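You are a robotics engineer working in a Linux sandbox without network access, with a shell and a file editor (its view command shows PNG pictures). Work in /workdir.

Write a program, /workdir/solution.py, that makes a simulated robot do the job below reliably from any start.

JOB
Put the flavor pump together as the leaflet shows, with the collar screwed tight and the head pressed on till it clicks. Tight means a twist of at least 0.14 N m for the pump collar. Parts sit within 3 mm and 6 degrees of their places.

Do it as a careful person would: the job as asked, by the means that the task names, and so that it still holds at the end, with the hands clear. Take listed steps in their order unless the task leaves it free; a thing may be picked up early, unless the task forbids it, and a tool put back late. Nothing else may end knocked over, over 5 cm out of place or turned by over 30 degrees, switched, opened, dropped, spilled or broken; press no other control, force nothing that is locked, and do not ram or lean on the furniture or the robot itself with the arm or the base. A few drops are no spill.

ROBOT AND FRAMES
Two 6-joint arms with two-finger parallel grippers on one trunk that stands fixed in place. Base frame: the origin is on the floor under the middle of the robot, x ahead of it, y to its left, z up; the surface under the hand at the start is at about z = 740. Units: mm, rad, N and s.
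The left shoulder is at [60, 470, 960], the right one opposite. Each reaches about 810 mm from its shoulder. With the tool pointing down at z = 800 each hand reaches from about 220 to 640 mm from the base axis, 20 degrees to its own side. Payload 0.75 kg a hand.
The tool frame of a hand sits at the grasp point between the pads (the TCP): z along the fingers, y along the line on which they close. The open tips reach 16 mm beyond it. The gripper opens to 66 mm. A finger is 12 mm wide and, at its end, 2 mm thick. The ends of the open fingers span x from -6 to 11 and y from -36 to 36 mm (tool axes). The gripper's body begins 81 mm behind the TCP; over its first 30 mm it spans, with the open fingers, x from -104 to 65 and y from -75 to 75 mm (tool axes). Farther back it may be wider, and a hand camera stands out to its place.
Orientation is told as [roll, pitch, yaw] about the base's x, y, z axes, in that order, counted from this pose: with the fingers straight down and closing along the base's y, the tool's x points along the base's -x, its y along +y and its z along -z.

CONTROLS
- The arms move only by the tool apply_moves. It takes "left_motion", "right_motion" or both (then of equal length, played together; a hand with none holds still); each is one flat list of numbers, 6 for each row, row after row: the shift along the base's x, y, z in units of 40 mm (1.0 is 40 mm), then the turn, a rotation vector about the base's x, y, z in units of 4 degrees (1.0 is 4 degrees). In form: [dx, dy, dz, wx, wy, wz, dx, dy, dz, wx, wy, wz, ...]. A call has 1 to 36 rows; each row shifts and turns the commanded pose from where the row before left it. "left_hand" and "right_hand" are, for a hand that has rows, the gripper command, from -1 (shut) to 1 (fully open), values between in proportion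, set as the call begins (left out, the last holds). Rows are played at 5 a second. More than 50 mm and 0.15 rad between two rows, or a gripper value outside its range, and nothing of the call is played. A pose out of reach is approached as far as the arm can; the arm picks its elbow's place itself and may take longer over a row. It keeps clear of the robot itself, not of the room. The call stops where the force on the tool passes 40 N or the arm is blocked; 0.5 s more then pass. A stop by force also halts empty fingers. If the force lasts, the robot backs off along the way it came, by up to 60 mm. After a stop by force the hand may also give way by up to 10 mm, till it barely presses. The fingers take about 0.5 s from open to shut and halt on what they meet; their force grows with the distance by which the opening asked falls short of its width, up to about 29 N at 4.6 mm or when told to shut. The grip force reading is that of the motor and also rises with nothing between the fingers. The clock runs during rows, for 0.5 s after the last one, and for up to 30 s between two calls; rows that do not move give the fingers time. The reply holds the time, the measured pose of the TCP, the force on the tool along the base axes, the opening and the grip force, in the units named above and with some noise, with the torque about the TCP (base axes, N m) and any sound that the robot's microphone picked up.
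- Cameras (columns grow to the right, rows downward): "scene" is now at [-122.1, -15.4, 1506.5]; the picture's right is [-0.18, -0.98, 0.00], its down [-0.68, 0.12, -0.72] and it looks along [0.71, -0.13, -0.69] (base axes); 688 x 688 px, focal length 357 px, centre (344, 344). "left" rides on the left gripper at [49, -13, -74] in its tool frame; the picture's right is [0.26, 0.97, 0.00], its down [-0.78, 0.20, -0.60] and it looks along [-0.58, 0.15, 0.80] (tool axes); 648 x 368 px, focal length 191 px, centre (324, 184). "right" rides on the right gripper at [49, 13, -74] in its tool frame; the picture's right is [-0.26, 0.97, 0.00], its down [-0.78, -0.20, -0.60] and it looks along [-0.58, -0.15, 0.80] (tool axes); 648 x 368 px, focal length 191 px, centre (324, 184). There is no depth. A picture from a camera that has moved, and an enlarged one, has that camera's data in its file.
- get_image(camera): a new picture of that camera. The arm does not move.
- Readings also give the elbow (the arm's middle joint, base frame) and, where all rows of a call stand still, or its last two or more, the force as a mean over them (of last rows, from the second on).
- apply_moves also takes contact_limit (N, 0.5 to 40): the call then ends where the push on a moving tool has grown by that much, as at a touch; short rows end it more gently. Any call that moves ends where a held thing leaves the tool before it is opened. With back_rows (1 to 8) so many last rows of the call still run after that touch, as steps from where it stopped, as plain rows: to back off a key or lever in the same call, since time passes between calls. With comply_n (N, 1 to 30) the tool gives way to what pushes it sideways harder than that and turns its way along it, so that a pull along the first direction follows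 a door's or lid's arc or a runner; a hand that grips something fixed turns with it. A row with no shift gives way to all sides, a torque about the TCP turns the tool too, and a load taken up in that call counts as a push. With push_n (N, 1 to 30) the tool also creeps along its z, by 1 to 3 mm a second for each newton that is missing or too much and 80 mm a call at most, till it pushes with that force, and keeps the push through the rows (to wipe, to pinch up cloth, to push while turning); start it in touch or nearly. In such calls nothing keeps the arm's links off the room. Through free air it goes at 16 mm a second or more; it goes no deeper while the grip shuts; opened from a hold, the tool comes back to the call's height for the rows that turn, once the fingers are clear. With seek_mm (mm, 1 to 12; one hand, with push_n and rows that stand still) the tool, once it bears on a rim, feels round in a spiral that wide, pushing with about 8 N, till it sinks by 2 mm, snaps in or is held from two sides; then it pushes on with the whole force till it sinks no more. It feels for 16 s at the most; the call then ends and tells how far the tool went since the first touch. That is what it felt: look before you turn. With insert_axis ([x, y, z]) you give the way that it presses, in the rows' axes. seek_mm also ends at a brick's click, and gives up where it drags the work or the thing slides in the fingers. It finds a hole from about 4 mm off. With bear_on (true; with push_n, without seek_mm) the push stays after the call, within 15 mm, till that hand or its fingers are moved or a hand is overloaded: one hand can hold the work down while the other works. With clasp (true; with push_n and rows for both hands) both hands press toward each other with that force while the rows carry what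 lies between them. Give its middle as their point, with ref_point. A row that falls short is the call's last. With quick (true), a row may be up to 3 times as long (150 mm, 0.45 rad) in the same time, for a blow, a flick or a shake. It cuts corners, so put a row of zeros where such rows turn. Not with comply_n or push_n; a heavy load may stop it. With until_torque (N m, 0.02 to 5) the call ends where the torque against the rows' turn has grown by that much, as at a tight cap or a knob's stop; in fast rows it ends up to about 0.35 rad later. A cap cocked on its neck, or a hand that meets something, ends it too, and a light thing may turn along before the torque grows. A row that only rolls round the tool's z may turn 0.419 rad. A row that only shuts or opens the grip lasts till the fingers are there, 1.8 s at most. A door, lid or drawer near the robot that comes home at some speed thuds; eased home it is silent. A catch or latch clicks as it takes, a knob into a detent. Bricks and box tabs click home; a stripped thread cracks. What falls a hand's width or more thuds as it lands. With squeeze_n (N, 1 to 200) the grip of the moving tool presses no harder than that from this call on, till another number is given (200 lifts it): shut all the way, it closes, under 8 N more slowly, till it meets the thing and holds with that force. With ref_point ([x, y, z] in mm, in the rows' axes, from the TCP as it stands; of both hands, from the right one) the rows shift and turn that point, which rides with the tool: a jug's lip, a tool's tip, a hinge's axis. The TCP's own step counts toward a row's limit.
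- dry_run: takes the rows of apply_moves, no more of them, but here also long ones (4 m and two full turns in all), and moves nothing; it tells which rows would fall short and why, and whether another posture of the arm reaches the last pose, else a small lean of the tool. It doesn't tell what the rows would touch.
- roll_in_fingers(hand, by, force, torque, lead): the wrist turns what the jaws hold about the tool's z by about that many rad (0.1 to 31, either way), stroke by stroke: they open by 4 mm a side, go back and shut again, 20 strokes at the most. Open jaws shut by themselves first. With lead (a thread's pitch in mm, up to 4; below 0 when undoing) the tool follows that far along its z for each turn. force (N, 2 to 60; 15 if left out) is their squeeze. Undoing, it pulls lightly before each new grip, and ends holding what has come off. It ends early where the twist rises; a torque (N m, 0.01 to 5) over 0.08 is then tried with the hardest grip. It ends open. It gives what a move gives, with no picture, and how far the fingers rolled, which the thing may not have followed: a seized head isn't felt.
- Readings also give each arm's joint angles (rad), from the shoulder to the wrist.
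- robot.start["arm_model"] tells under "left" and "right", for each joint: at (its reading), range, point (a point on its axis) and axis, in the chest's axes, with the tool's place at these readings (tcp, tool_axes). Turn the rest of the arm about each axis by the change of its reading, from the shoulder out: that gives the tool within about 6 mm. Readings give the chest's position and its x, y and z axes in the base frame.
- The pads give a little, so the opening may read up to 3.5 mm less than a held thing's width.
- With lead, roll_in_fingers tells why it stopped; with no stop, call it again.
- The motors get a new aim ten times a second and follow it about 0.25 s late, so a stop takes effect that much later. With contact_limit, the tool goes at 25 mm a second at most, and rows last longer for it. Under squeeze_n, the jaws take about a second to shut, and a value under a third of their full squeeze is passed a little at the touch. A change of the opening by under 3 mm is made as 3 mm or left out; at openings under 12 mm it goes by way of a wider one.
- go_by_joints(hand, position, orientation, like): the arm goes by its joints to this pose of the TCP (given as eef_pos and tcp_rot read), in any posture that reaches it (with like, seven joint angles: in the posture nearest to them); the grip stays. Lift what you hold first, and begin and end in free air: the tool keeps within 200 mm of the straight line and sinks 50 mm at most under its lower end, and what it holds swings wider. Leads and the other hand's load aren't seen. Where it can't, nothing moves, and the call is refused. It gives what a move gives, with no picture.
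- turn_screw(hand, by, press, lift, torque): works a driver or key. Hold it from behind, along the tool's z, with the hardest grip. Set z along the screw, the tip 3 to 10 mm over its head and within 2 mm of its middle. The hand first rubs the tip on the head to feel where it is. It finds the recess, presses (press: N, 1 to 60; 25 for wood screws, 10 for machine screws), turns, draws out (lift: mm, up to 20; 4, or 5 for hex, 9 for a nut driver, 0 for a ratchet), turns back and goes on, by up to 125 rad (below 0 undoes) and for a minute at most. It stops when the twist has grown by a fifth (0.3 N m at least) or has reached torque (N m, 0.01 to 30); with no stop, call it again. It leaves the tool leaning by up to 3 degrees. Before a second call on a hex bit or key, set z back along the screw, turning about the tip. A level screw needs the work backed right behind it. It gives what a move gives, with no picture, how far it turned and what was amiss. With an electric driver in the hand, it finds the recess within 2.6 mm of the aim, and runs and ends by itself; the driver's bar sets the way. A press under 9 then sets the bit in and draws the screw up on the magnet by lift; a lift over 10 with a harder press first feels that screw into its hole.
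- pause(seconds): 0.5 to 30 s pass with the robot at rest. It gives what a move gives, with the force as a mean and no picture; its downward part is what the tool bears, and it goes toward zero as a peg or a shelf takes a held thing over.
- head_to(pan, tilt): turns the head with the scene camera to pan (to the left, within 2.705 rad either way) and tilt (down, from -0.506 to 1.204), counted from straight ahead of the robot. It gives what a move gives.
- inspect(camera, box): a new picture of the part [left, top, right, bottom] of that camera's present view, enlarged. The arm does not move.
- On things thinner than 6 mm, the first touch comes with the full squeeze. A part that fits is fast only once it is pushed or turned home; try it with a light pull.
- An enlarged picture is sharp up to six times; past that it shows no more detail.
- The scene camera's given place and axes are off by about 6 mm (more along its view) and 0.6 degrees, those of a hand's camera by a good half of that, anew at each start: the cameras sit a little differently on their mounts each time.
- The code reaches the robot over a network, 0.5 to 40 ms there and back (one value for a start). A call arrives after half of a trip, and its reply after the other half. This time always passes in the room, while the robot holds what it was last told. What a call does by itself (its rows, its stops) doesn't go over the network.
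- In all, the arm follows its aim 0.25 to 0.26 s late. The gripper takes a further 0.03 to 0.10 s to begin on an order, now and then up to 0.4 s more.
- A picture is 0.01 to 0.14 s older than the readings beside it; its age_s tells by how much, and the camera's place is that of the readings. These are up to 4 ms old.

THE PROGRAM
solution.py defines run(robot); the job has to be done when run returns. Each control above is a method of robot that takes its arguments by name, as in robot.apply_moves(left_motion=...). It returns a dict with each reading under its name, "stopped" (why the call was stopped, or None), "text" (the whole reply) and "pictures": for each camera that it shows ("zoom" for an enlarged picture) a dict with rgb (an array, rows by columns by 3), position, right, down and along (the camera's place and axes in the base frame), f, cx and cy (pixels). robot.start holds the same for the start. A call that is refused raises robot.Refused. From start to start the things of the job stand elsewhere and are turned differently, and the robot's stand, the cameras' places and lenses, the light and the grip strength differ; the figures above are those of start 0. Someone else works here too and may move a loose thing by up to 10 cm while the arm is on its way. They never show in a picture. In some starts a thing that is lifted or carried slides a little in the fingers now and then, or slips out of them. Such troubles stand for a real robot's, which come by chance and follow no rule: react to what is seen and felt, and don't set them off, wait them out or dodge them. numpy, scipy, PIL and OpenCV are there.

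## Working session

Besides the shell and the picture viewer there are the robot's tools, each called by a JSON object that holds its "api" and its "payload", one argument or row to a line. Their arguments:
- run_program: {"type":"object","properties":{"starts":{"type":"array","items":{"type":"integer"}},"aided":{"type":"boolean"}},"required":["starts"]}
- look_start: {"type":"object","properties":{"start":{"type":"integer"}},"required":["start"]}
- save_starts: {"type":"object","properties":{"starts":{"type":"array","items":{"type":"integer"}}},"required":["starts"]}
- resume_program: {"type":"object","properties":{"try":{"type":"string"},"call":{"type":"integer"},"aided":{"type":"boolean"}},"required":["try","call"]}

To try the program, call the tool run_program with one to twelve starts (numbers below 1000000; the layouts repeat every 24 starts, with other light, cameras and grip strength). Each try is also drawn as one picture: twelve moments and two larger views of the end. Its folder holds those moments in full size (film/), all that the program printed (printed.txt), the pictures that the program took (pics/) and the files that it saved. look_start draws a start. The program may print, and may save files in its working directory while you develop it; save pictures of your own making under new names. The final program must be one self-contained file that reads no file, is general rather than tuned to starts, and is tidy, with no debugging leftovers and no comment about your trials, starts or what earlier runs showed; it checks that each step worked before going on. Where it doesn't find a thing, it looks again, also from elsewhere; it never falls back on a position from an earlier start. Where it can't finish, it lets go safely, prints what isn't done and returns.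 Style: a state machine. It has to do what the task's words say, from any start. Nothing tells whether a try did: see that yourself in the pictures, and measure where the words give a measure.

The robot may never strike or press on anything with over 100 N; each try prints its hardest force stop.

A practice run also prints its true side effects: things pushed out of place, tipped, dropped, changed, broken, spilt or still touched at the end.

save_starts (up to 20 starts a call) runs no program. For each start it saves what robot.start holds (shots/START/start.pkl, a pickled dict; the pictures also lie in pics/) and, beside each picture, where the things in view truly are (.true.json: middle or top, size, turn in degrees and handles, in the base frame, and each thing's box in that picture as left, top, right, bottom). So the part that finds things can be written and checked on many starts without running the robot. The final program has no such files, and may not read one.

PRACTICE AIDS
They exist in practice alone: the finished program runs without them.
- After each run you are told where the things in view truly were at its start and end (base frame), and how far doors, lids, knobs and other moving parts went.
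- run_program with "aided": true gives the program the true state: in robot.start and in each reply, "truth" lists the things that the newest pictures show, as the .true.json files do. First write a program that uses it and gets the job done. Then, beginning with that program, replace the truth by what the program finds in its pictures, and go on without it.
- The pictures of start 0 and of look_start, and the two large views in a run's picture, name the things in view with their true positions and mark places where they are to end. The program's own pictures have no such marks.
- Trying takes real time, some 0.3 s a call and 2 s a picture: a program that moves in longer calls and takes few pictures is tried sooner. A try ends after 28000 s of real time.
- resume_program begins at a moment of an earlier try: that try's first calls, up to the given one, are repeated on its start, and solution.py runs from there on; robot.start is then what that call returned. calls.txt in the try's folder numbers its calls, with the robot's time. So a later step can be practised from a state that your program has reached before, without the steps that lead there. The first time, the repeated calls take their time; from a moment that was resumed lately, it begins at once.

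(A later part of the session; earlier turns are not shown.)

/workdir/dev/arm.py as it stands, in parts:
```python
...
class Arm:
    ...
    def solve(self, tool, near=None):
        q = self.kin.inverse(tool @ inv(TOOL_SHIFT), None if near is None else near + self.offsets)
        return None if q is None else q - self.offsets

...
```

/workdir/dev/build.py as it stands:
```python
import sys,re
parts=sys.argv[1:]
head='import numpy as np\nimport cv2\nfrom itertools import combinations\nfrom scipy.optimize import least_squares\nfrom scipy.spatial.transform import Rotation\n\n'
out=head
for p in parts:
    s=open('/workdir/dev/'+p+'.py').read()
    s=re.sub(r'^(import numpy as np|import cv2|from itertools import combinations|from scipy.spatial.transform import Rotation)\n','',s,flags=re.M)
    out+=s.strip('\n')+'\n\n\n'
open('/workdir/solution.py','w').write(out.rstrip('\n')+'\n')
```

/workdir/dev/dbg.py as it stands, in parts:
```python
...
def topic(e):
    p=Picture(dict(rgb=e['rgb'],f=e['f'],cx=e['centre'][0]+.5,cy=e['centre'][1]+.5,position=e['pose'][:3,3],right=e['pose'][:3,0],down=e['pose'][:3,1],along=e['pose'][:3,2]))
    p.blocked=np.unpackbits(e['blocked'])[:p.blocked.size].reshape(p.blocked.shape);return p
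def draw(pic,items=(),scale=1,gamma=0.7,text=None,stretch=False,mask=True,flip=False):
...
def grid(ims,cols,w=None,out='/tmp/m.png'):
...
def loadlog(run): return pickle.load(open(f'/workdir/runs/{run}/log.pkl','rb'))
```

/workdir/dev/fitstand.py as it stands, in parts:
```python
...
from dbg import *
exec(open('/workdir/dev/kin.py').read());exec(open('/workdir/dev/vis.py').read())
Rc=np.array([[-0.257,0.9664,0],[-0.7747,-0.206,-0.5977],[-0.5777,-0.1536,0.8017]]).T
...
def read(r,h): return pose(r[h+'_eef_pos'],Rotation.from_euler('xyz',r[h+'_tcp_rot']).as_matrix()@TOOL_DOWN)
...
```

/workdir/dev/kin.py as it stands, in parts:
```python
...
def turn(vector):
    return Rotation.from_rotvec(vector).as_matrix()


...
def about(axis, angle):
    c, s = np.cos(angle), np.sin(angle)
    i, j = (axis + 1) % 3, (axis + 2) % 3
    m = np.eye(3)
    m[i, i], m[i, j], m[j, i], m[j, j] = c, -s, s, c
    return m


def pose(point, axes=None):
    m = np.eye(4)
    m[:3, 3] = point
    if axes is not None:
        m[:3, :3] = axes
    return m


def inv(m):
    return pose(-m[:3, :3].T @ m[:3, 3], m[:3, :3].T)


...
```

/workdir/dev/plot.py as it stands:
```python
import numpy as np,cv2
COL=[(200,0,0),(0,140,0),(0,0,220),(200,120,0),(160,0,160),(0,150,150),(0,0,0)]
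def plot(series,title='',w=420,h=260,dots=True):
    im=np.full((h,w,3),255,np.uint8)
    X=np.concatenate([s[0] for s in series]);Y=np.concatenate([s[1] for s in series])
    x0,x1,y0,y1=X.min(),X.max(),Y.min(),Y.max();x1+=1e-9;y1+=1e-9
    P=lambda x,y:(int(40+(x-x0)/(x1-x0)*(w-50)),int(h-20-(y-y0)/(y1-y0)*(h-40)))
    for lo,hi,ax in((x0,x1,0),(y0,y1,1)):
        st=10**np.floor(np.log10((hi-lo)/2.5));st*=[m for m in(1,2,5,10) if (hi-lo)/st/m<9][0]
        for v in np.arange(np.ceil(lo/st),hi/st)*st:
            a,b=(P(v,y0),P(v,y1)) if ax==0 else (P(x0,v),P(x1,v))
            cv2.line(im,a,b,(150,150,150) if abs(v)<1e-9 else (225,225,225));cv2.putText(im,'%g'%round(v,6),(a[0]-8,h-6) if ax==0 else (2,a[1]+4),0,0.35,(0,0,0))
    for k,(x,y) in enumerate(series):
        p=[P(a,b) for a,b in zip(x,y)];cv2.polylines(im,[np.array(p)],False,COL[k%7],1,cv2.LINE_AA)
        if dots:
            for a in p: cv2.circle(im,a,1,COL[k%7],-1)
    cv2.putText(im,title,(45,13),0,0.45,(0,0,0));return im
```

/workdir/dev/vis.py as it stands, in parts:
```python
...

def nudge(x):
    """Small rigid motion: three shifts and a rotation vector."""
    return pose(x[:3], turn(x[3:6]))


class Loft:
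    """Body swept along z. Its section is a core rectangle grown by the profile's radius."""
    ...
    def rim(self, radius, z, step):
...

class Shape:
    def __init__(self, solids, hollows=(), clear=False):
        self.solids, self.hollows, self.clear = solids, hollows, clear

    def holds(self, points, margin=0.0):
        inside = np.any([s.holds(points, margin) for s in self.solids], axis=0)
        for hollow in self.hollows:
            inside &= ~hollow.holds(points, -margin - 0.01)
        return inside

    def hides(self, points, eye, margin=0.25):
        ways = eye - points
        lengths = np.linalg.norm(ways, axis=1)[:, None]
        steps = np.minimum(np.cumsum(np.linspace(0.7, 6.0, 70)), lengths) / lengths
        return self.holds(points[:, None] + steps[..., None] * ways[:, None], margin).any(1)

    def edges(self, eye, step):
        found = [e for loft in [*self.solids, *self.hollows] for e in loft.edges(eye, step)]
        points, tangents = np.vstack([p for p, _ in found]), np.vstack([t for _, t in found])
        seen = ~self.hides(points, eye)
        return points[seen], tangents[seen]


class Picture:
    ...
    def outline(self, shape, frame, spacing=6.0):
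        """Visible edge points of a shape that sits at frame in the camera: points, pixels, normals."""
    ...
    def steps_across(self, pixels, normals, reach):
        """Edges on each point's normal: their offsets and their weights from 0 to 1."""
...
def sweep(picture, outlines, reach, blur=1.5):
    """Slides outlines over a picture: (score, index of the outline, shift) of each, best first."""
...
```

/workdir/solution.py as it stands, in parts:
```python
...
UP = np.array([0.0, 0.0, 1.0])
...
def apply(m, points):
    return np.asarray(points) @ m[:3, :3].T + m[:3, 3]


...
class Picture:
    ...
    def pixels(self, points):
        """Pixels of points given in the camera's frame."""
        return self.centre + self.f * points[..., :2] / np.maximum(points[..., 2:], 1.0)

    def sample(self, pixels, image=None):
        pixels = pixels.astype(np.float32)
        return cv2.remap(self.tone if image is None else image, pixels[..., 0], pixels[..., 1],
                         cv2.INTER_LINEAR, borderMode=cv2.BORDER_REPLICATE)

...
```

View /tmp/m.png

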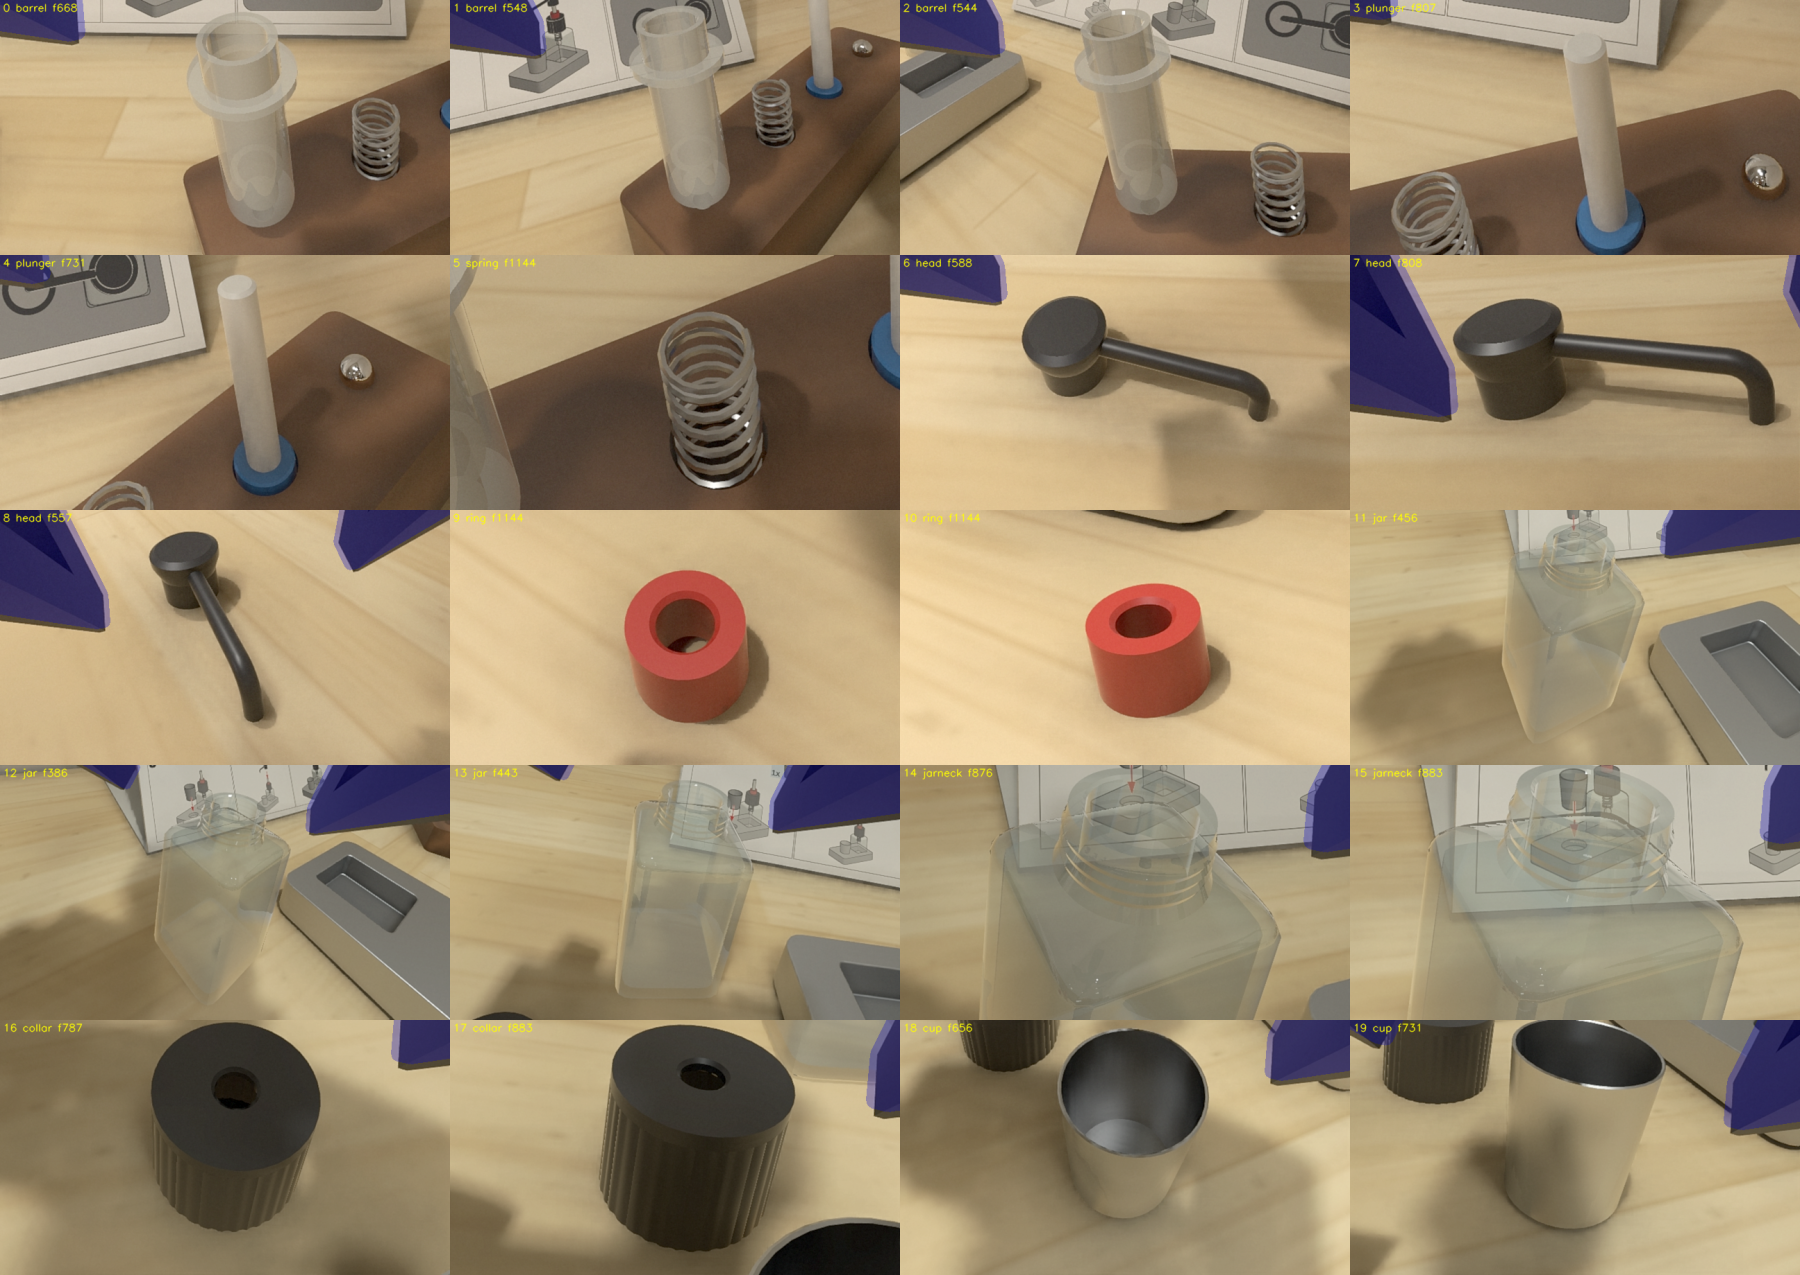

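```bash
cd /workdir; cat >> dev/dbg.py <<'E'
from scipy.spatial import cKDTree
def fitshape(pics,build,par,widths=(10,6,4,2.5,1.5,1,1),cam=(.4,.4,.4,.002,.002,.002)):
    """par: name->(value,sigma); build(values)->(shape,world frame)"""
    names=list(par);x0=np.r_[[par[n][0] for n in names],np.zeros(6*len(pics))];sp=np.r_[[par[n][1] for n in names],np.tile(cam,len(pics))];N=len(names)
    def sight(z,k):
        x=x0+z*sp;s,F=build(dict(zip(names,x)));return s,inv(pics[k].pose@nudge(x[N+6*k:N+6*k+6]))@F
    z=np.zeros(len(x0))
    for w in widths:
        blocks=[]
        for k,p in enumerate(pics):
            _,px,nr=p.outline(*sight(z,k));S=np.zeros((len(px),len(z)))
            for j in list(range(N))+list(range(N+6*k,N+6*k+6)):
                e=np.zeros(len(z));e[j]=1e-3;_,p2,_=p.outline(*sight(z+e,k));d,i=cKDTree(p2).query(px)
                S[:,j]=np.where(d<0.3,((p2[i]-px)*nr).sum(1)/1e-3,0)
            blocks.append((S,*p.steps_across(px,nr,int(3*w+2))))
        step=np.zeros(len(z))
        for _ in range(6):
            info,pull,sh=np.eye(len(z)),-z.copy(),[]
            for S,o,wt in blocks:
                near=wt*np.exp(-.5*((o-(S@step)[:,None])/w)**2);sh.append(near.max(1).mean())
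                near=near/(near.sum(1,keepdims=True)+.15)/(4*w*w);info+=(S.T*near.sum(1))@S;pull+=S.T@(near*o).sum(1)
            step=np.linalg.solve(info,pull)
        z=z+step
    x=x0+z*sp;sd=np.sqrt(np.diag(np.linalg.inv(info)))*sp
    print(' '.join(f'{n}={v:.2f}({s:.2f})' for n,v,s in zip(names,x,sd)),np.array(sh))
    return [sight(z,k) for k in range(len(pics))]
def crop(im,pic,s,F,scale,m=25):
    _,px,_=pic.outline(s,F);a=np.maximum((px.min(0)-m)*scale,0).astype(int);b=((px.max(0)+m)*scale).astype(int)
    c=im[a[1]:b[1],a[0]:b[0]][::-1,::-1];h,w=c.shape[:2];n=max(h,w);o=np.zeros((n,n,3),np.uint8);o[:h,:w]=c;return o
E
cat > /tmp/a.py <<'E'
import sys;sys.path.insert(0,'/workdir/dev')
from dbg import *
d=loadlog('010_start0');L=d['log'];ims=[]
def go(tags,build,par,z0,show=(0,1),c=None,tilt=0.002):
    es=[e for e in L if e['tag'] in tags];pics=[topic(e) for e in es];c=es[0]['c'] if c is None else c
    par=dict(x=(c[0]-1.2,3),y=(c[1]-5,3),z=(z0,1),tx=(0,tilt),ty=(0,tilt),**par)
    def b(v): return build(v),pose([v['x'],v['y'],v['z']],turn([v['tx'],v['ty'],0])@about(2,v.get('yaw',0)))
    s0,F0=b({k:v[0] for k,v in par.items()})
    sc,_,sh=sweep(pics[0],[pics[0].outline(s0,inv(pics[0].pose)@F0)[1:]],60,3)[0]
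    dist=(inv(pics[0].pose)@F0)[2,3];w=pics[0].pose[:3,:3]@np.r_[sh,0]*dist/pics[0].f;ray=F0[:3,3]-pics[0].pose[:3,3];w=w-ray*w[2]/ray[2]
    par['x']=(par['x'][0]+w[0],3);par['y']=(par['y'][0]+w[1],3)
    print(tags[0],c,end=' ');out=fitshape(pics,b,par)
    for k in show: ims.append(crop(draw(pics[k],[out[k]],2,0.6,stretch=1,mask=False),pics[k],*out[k],2))
go(['barrel'],lambda v:Shape([Loft([(v['r'],v['zb']),(v['r'],110)],rims=[0,1]),Loft([(v['rf'],v['z1']),(v['rf'],v['z2'])],rims=[0,1])],[Loft([(v['ri'],40),(v['ri'],110)],rims=[1],sides=False)]),dict(r=(12,1),ri=(9.8,1),rf=(17.5,.2),zb=(34,2),z1=(92,2),z2=(95,2)),746,tilt=.02)
go(['plunger'],lambda v:Shape([Loft([(v['rp'],11),(v['rp'],v['zp'])],rims=[1],sides=False),Loft([(v['r'],13),(v['r'],v['zc']),(v['rt'],74)],rims=[2])]),dict(r=(4.5,.5),rp=(9,.3),zp=(13,1),zc=(73,.5),rt=(3.7,.5)),763,tilt=.03,show=(1,))
go(['ring'],lambda v:Shape([Loft([(v['r'],0),(v['r'],v['h'])],rims=[0,1])],[Loft([(v['ri'],0),(v['ri'],v['zc']),(v['rc'],v['h'])],rims=[1,2],sides=False)]),dict(r=(11,.1),h=(14,.3),ri=(5.3,.5),zc=(13,.5),rc=(6.5,.5)),740,show=(0,))
go(['collar'],lambda v:Shape([Loft([(v['r'],0),(v['r'],30),(v['rt'],30.1),(v['rt'],v['h'])],rims=[0,3])],[Loft([(v['ri'],0),(v['ri'],v['zc']),(v['rc'],v['h'])],rims=[1,2],sides=False)]),dict(r=(22.4,.2),rt=(21.7,.5),h=(34,.3),ri=(5.3,.5),zc=(33,.5),rc=(6.3,.5)),740,show=(1,))
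go(['cup'],lambda v:Shape([Loft([(v['r0'],0),(v['r'],v['h'])],rims=[0,1])],[Loft([(v['r0']-1,1),(v['ri'],v['h'])],rims=[1],sides=False)]),dict(r=(23.3,.2),r0=(19,1),h=(52,.3),ri=(22.3,.5)),740,show=(1,))
go(['jar','jarneck'],lambda v:Shape([Loft([(v['c'],0),(v['c'],v['zb'])],rims=[0,1],core=(v['w']-v['c'],)*2),Loft([(v['r'],v['zb']),(v['r'],105)],rims=[1])],[Loft([(v['ri'],80),(v['ri'],105)],rims=[1],sides=False)]),dict(yaw=(np.radians(-82),.05),w=(28,.1),c=(5,1),zb=(84,2),r=(16.5,1),ri=(14,1)),740,show=(0,3,4))
def head(v):
    side=about(0,np.pi/2)
    return Shape([Loft([(v['r0'],0),(v['r0'],v['z1']),(v['r1'],v['z1']+.1),(v['r2'],v['z2']),(v['r3'],28)],rims=[0,3,4]),Loft([(v['rs'],17),(v['rs'],66)],at=(0,0,v['zs']),axes=about(0,np.pi/2+v['droop'])),Loft([(v['rs'],v['zt']),(v['rs'],8)],at=(0,-v['l'],0),rims=[0])])
a=np.radians(-10);go(['head'],head,dict(yaw=(a,.05),r0=(14,1),z1=(14,2),r1=(15,1),r2=(17,.2),z2=(25,1),r3=(14.5,1),rs=(3.5,.5),zs=(21,2),droop=(0.03,.05),l=(78,2),zt=(0,.3)),740,c=np.array([383,-293])+32.5*np.array([-np.sin(a),np.cos(a)]),show=(0,1,2))
grid(ims,4,450)
E
python3 /tmp/a.py
```

```text
barrel [ 565. -218.] x=561.68(0.69) y=-223.81(0.39) z=747.89(0.40) tx=-0.00(0.00) ty=-0.01(0.00) r=12.58(0.07) ri=8.52(0.12) rf=17.68(0.09) zb=37.07(0.45) z1=96.91(0.12) z2=96.92(0.12) [0.68 0.59 0.6 ]
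plunger [ 610. -302.] x=604.66(0.87) y=-308.63(0.40) z=764.81(0.62) tx=-0.00(0.00) ty=-0.00(0.01) r=5.10(0.05) rp=9.19(0.08) zp=12.91(0.58) zc=73.01(0.38) rt=4.06(0.09) [0.83 0.84]
ring [406. -75.] x=404.65(0.54) y=-79.81(0.51) z=739.11(0.66) tx=-0.00(0.00) ty=-0.00(0.00) r=11.10(0.06) h=14.10(0.10) ri=5.45(0.05) zc=13.16(0.11) rc=6.52(0.05) [0.87 0.84]
collar [537. 179.] x=537.40(0.55) y=173.55(0.38) z=742.10(0.60) tx=0.00(0.00) ty=-0.00(0.00) r=22.56(0.10) rt=22.54(0.10) h=34.33(0.16) ri=5.62(0.07) zc=33.40(0.17) rc=6.65(0.06) [0.78 0.82]
cup [458. 155.] x=459.31(0.50) y=149.30(0.43) z=741.01(0.56) tx=0.00(0.00) ty=-0.00(0.00) r=23.78(0.10) r0=19.72(0.12) h=51.61(0.21) ri=22.69(0.10) [0.75 0.76]
jar [621. 121.] x=622.24(0.32) y=114.52(0.28) z=741.49(0.26) tx=0.00(0.00) ty=-0.00(0.00) yaw=-1.44(0.00) w=28.01(0.07) c=6.23(0.16) zb=83.20(0.07) r=17.34(0.05) ri=14.25(0.06) [0.5  0.5  0.59 0.46 0.49]
head [ 388.64 -260.99] x=383.75(0.45) y=-264.88(0.43) z=742.07(0.44) tx=-0.00(0.00) ty=-0.00(0.00) yaw=-0.20(0.00) r0=13.76(0.09) z1=14.43(1.85) r1=14.50(0.43) r2=16.99(0.08) z2=25.83(0.09) r3=14.04(0.08) rs=3.57(0.04) zs=20.54(0.19) droop=0.03(0.00) l=77.20(0.28) zt=0.08(0.23) [0.76 0.82 0.76]
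```

View /tmp/m.png

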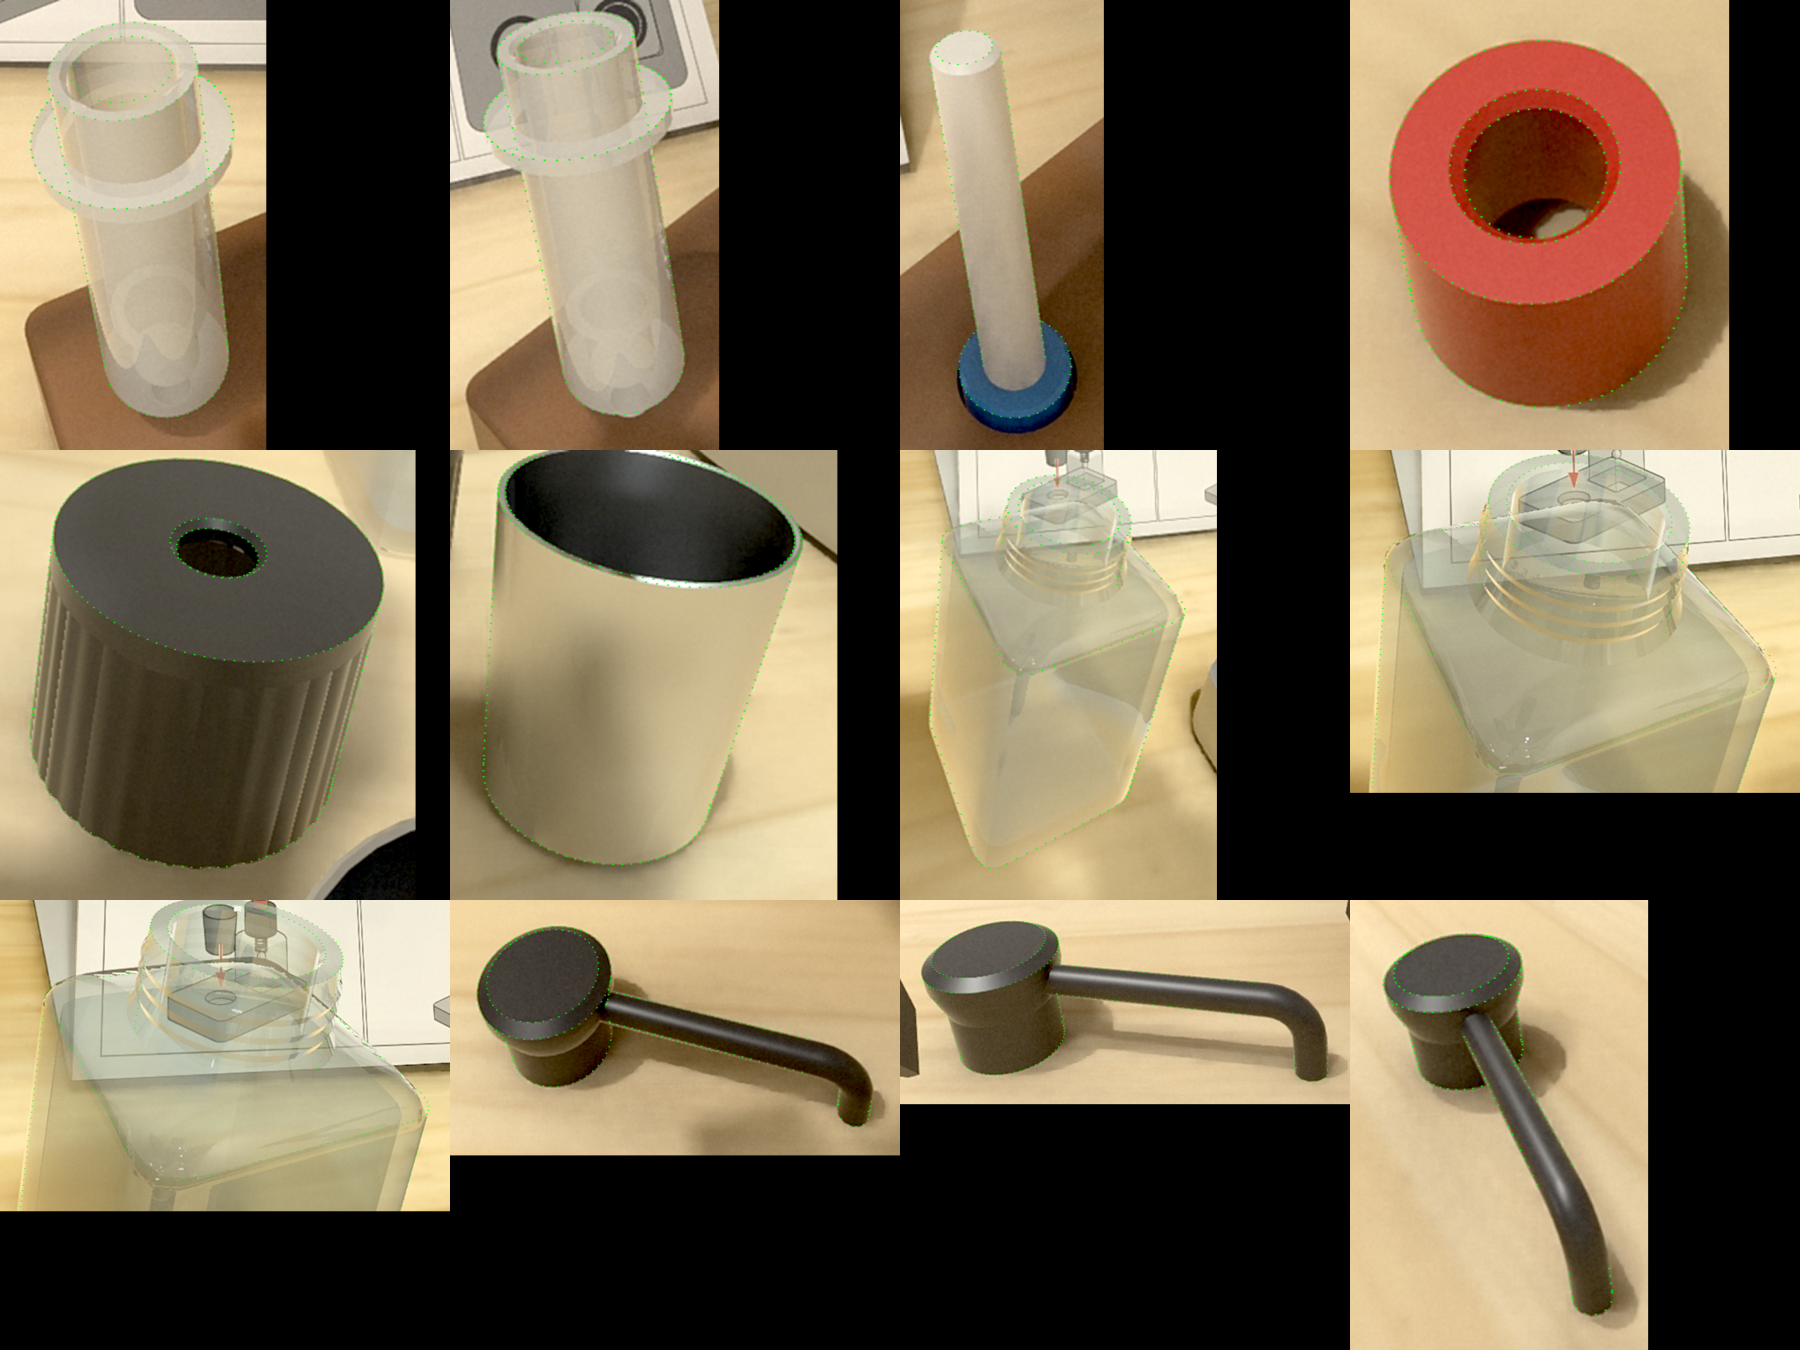

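```bash
cd /workdir
cat > /tmp/a.py <<'E'
import sys;sys.path.insert(0,'/workdir/dev')
from dbg import *
d=loadlog('010_start0');L=d['log'];ims=[]
def rect(p,c,w,z0,z1,s=14):
    dd=np.r_[c,0]-p.pose[:3,3];dd[2]=0;dd/=np.linalg.norm(dd);ex=np.cross(dd,UP)
    xs=np.arange(-w*s,w*s)/s;zs=np.arange(z1*s,z0*s,-1)/s
    P=np.r_[c,0]+xs[None,:,None]*ex+zs[:,None,None]*UP
    im=p.sample(p.pixels(apply(inv(p.pose),P)),p.rgb)/255.;lo,hi=np.percentile(im,[.5,99.8]);im=(np.clip((im-lo)/(hi-lo),0,1)**.7*255).astype(np.uint8)
    for z in range(z0,z1,2):
        for x in range(-w,w,2): cv2.circle(im,(int((x+w)*s),int((z1-z)*s)),2 if z%10==0 and x%10==0 else 1,(255,0,0) if z%10==0 or x==0 else (0,0,255),-1)
    return im
ims.append(rect(topic(L[5]),[584.6,-267.6],20,760,812))
ims.append(rect(topic(L[2]),[584.9,-267.6],20,760,812))
ims.append(rect(topic(L[2]),[561.7,-223.8],20,820,872))
grid(ims,3)
E
python3 /tmp/a.py
```

```text
(no output)
```

View /tmp/m.png

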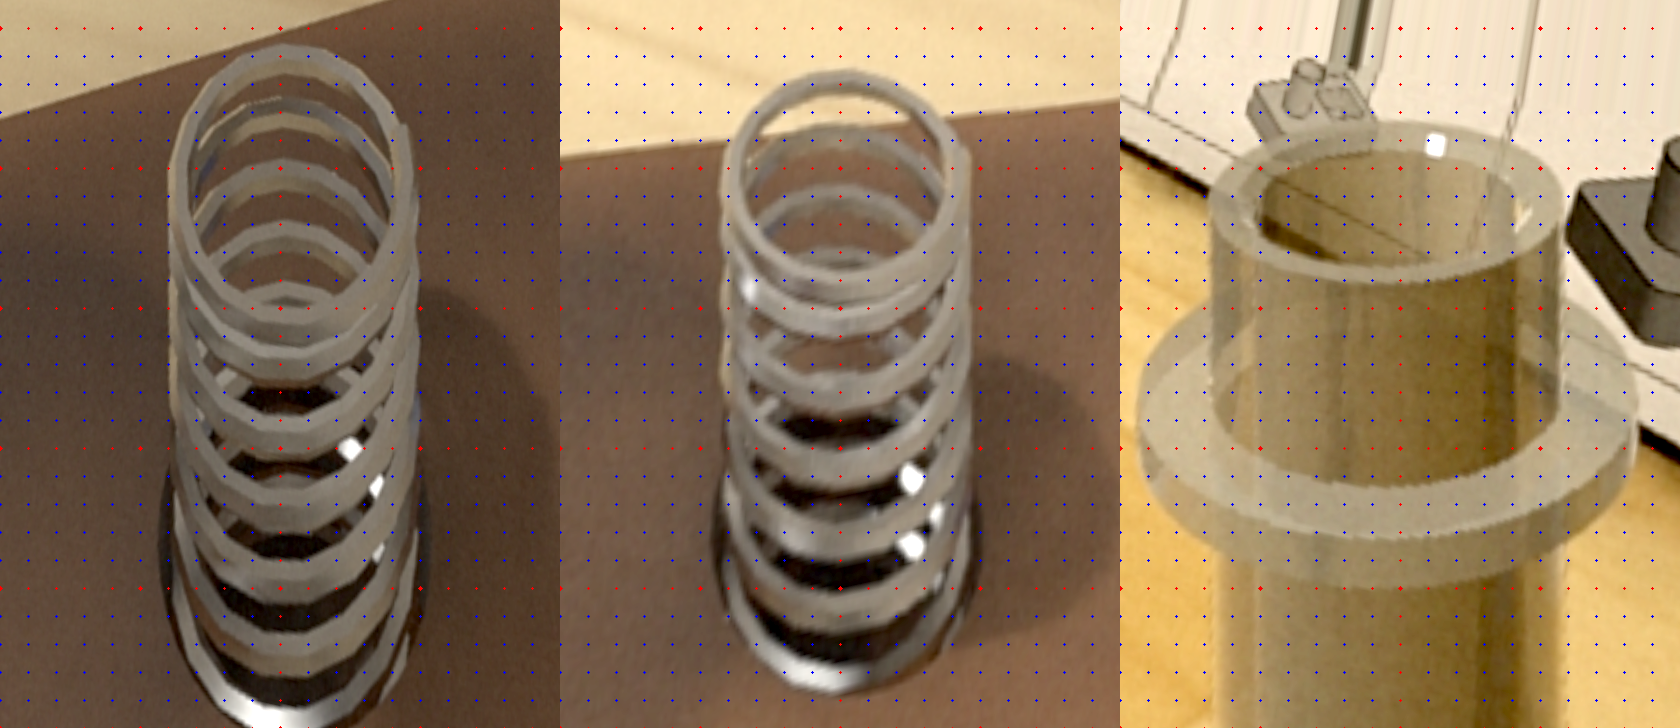

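```bash
cd /workdir; python3 - <<'E'
s=open('dev/vis.py').read()
s=s.replace('''class Shape:
    def __init__(self, solids, hollows=(), clear=False):''','''class Coil(Loft):
    """Right-handed spring; its wire has the given heights at whole and part turns."""

    def __init__(self, radius, wire, turns, heights):
        super().__init__([(radius + wire, heights[0] - wire), (radius + wire, heights[-1] + wire)])
        self.radius, self.wire, self.turns, self.heights = radius, wire, turns, heights

    def edges(self, eye, step):
        u = np.arange(0, self.turns[-1], max(step, 1.0) * 1.5 / (2 * np.pi * self.radius))
        a = 2 * np.pi * u
        middle = np.column_stack([self.radius * np.cos(a), self.radius * np.sin(a), np.interp(u, self.turns, self.heights)])
        tangents = unit(np.gradient(middle, axis=0))
        out = unit(np.cross(tangents, eye - middle)) * self.wire
        return [(middle + out, tangents), (middle - out, tangents)]


class Sphere(Loft):
    def __init__(self, radius):
        a = np.linspace(0, np.pi, 9)
        super().__init__(np.column_stack([np.sin(a), 1 - np.cos(a)]) * radius)
        self.radius = radius

    def edges(self, eye, step):
        way = eye - UP * self.radius
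        axes = np.linalg.svd(way[None])[2][[1, 2, 0]].T
        points, tangents = self.rim(self.radius * (1 + 0.5 * self.radius ** 2 / (way @ way)), 0, step)
        return [(points @ axes.T + UP * self.radius, tangents @ axes.T)]


class Shape:
    def __init__(self, solids, hollows=(), clear=False):''')
s=s.replace('''        seen = ~self.hides(points, eye)
        return points[seen], tangents[seen]''','''        seen = np.ones(len(points), bool) if isinstance(self.solids[0], Coil) else ~self.hides(points, eye)
        return points[seen], tangents[seen]''')
s=s.replace('''def nudge(x):''','''def unit(vectors):
    return vectors / np.maximum(np.linalg.norm(vectors, axis=-1, keepdims=True), 1e-9)


def nudge(x):''')
open('dev/vis.py','w').write(s)
E
cat > /tmp/a.py <<'E'
import sys;sys.path.insert(0,'/workdir/dev')
from dbg import *
d=loadlog('010_start0');L=d['log'];ims=[]
def go(idx,build,par,c,show=(0,1),tilt=0.002,widths=(6,4,2.5,1.5,1,1),**kw):
    pics=[topic(L[i]) for i in idx]
    par=dict(x=(c[0],2),y=(c[1],2),z=(c[2],.5),tx=(0,tilt),ty=(0,tilt),**par)
    def b(v): return build(v),pose([v['x'],v['y'],v['z']],turn([v['tx'],v['ty'],0])@about(2,v.get('yaw',0)))
    out=fitshape(pics,b,par,widths,**kw)
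    for k in show: ims.append(crop(draw(pics[k],[out[k]],2,0.6,stretch=1,mask=False),pics[k],*out[k],2))
go([0,1,2],lambda v:Shape([Loft([(v['r'],v['zb']),(v['r'],110)],rims=[0,1]),Loft([(v['rf'],v['z1']),(v['rf'],v['z2'])],rims=[0,1])],[Loft([(v['ri'],40),(v['ri'],v['zc']),(v['rc'],110)],rims=[1],sides=False)]),dict(r=(12.5,.3),ri=(9.3,.5),zc=(108,1),rc=(11.3,.01),rf=(17.5,.05),zb=(37,1),z1=(94,1),z2=(97,1)),[561.7,-223.8,747.9],tilt=.02,show=(0,2))
for N in(9,):
  go([0,1,2,5],lambda v:Shape([Coil(v['R'],v['w'],[0,1,N-1,N],[.7,v['h1'],v['h2'],37.3])]),dict(yaw=(np.radians(-62),.1),R=(8.1,.3),w=(.7,.2),h1=(2.2,2),h2=(35.8,1)),[584.8,-267.6,763.9],tilt=.01,show=(2,3))
grid(ims,4,450)
E
python3 /tmp/a.py
```

```text
x=561.09(0.18) y=-223.83(0.17) z=748.37(0.28) tx=-0.00(0.00) ty=-0.01(0.00) r=12.53(0.05) ri=9.31(0.08) zc=109.10(0.10) rc=11.30(0.01) rf=17.53(0.04) zb=37.38(0.27) z1=93.86(0.14) z2=96.92(0.12) [0.73 0.65 0.62]
x=584.41(0.47) y=-268.36(0.29) z=764.16(0.40) tx=0.01(0.00) ty=0.00(0.00) yaw=-1.06(0.09) R=8.05(0.03) w=0.48(0.01) h1=4.40(0.15) h2=34.76(0.12) [0.3  0.29 0.31 0.28]
```

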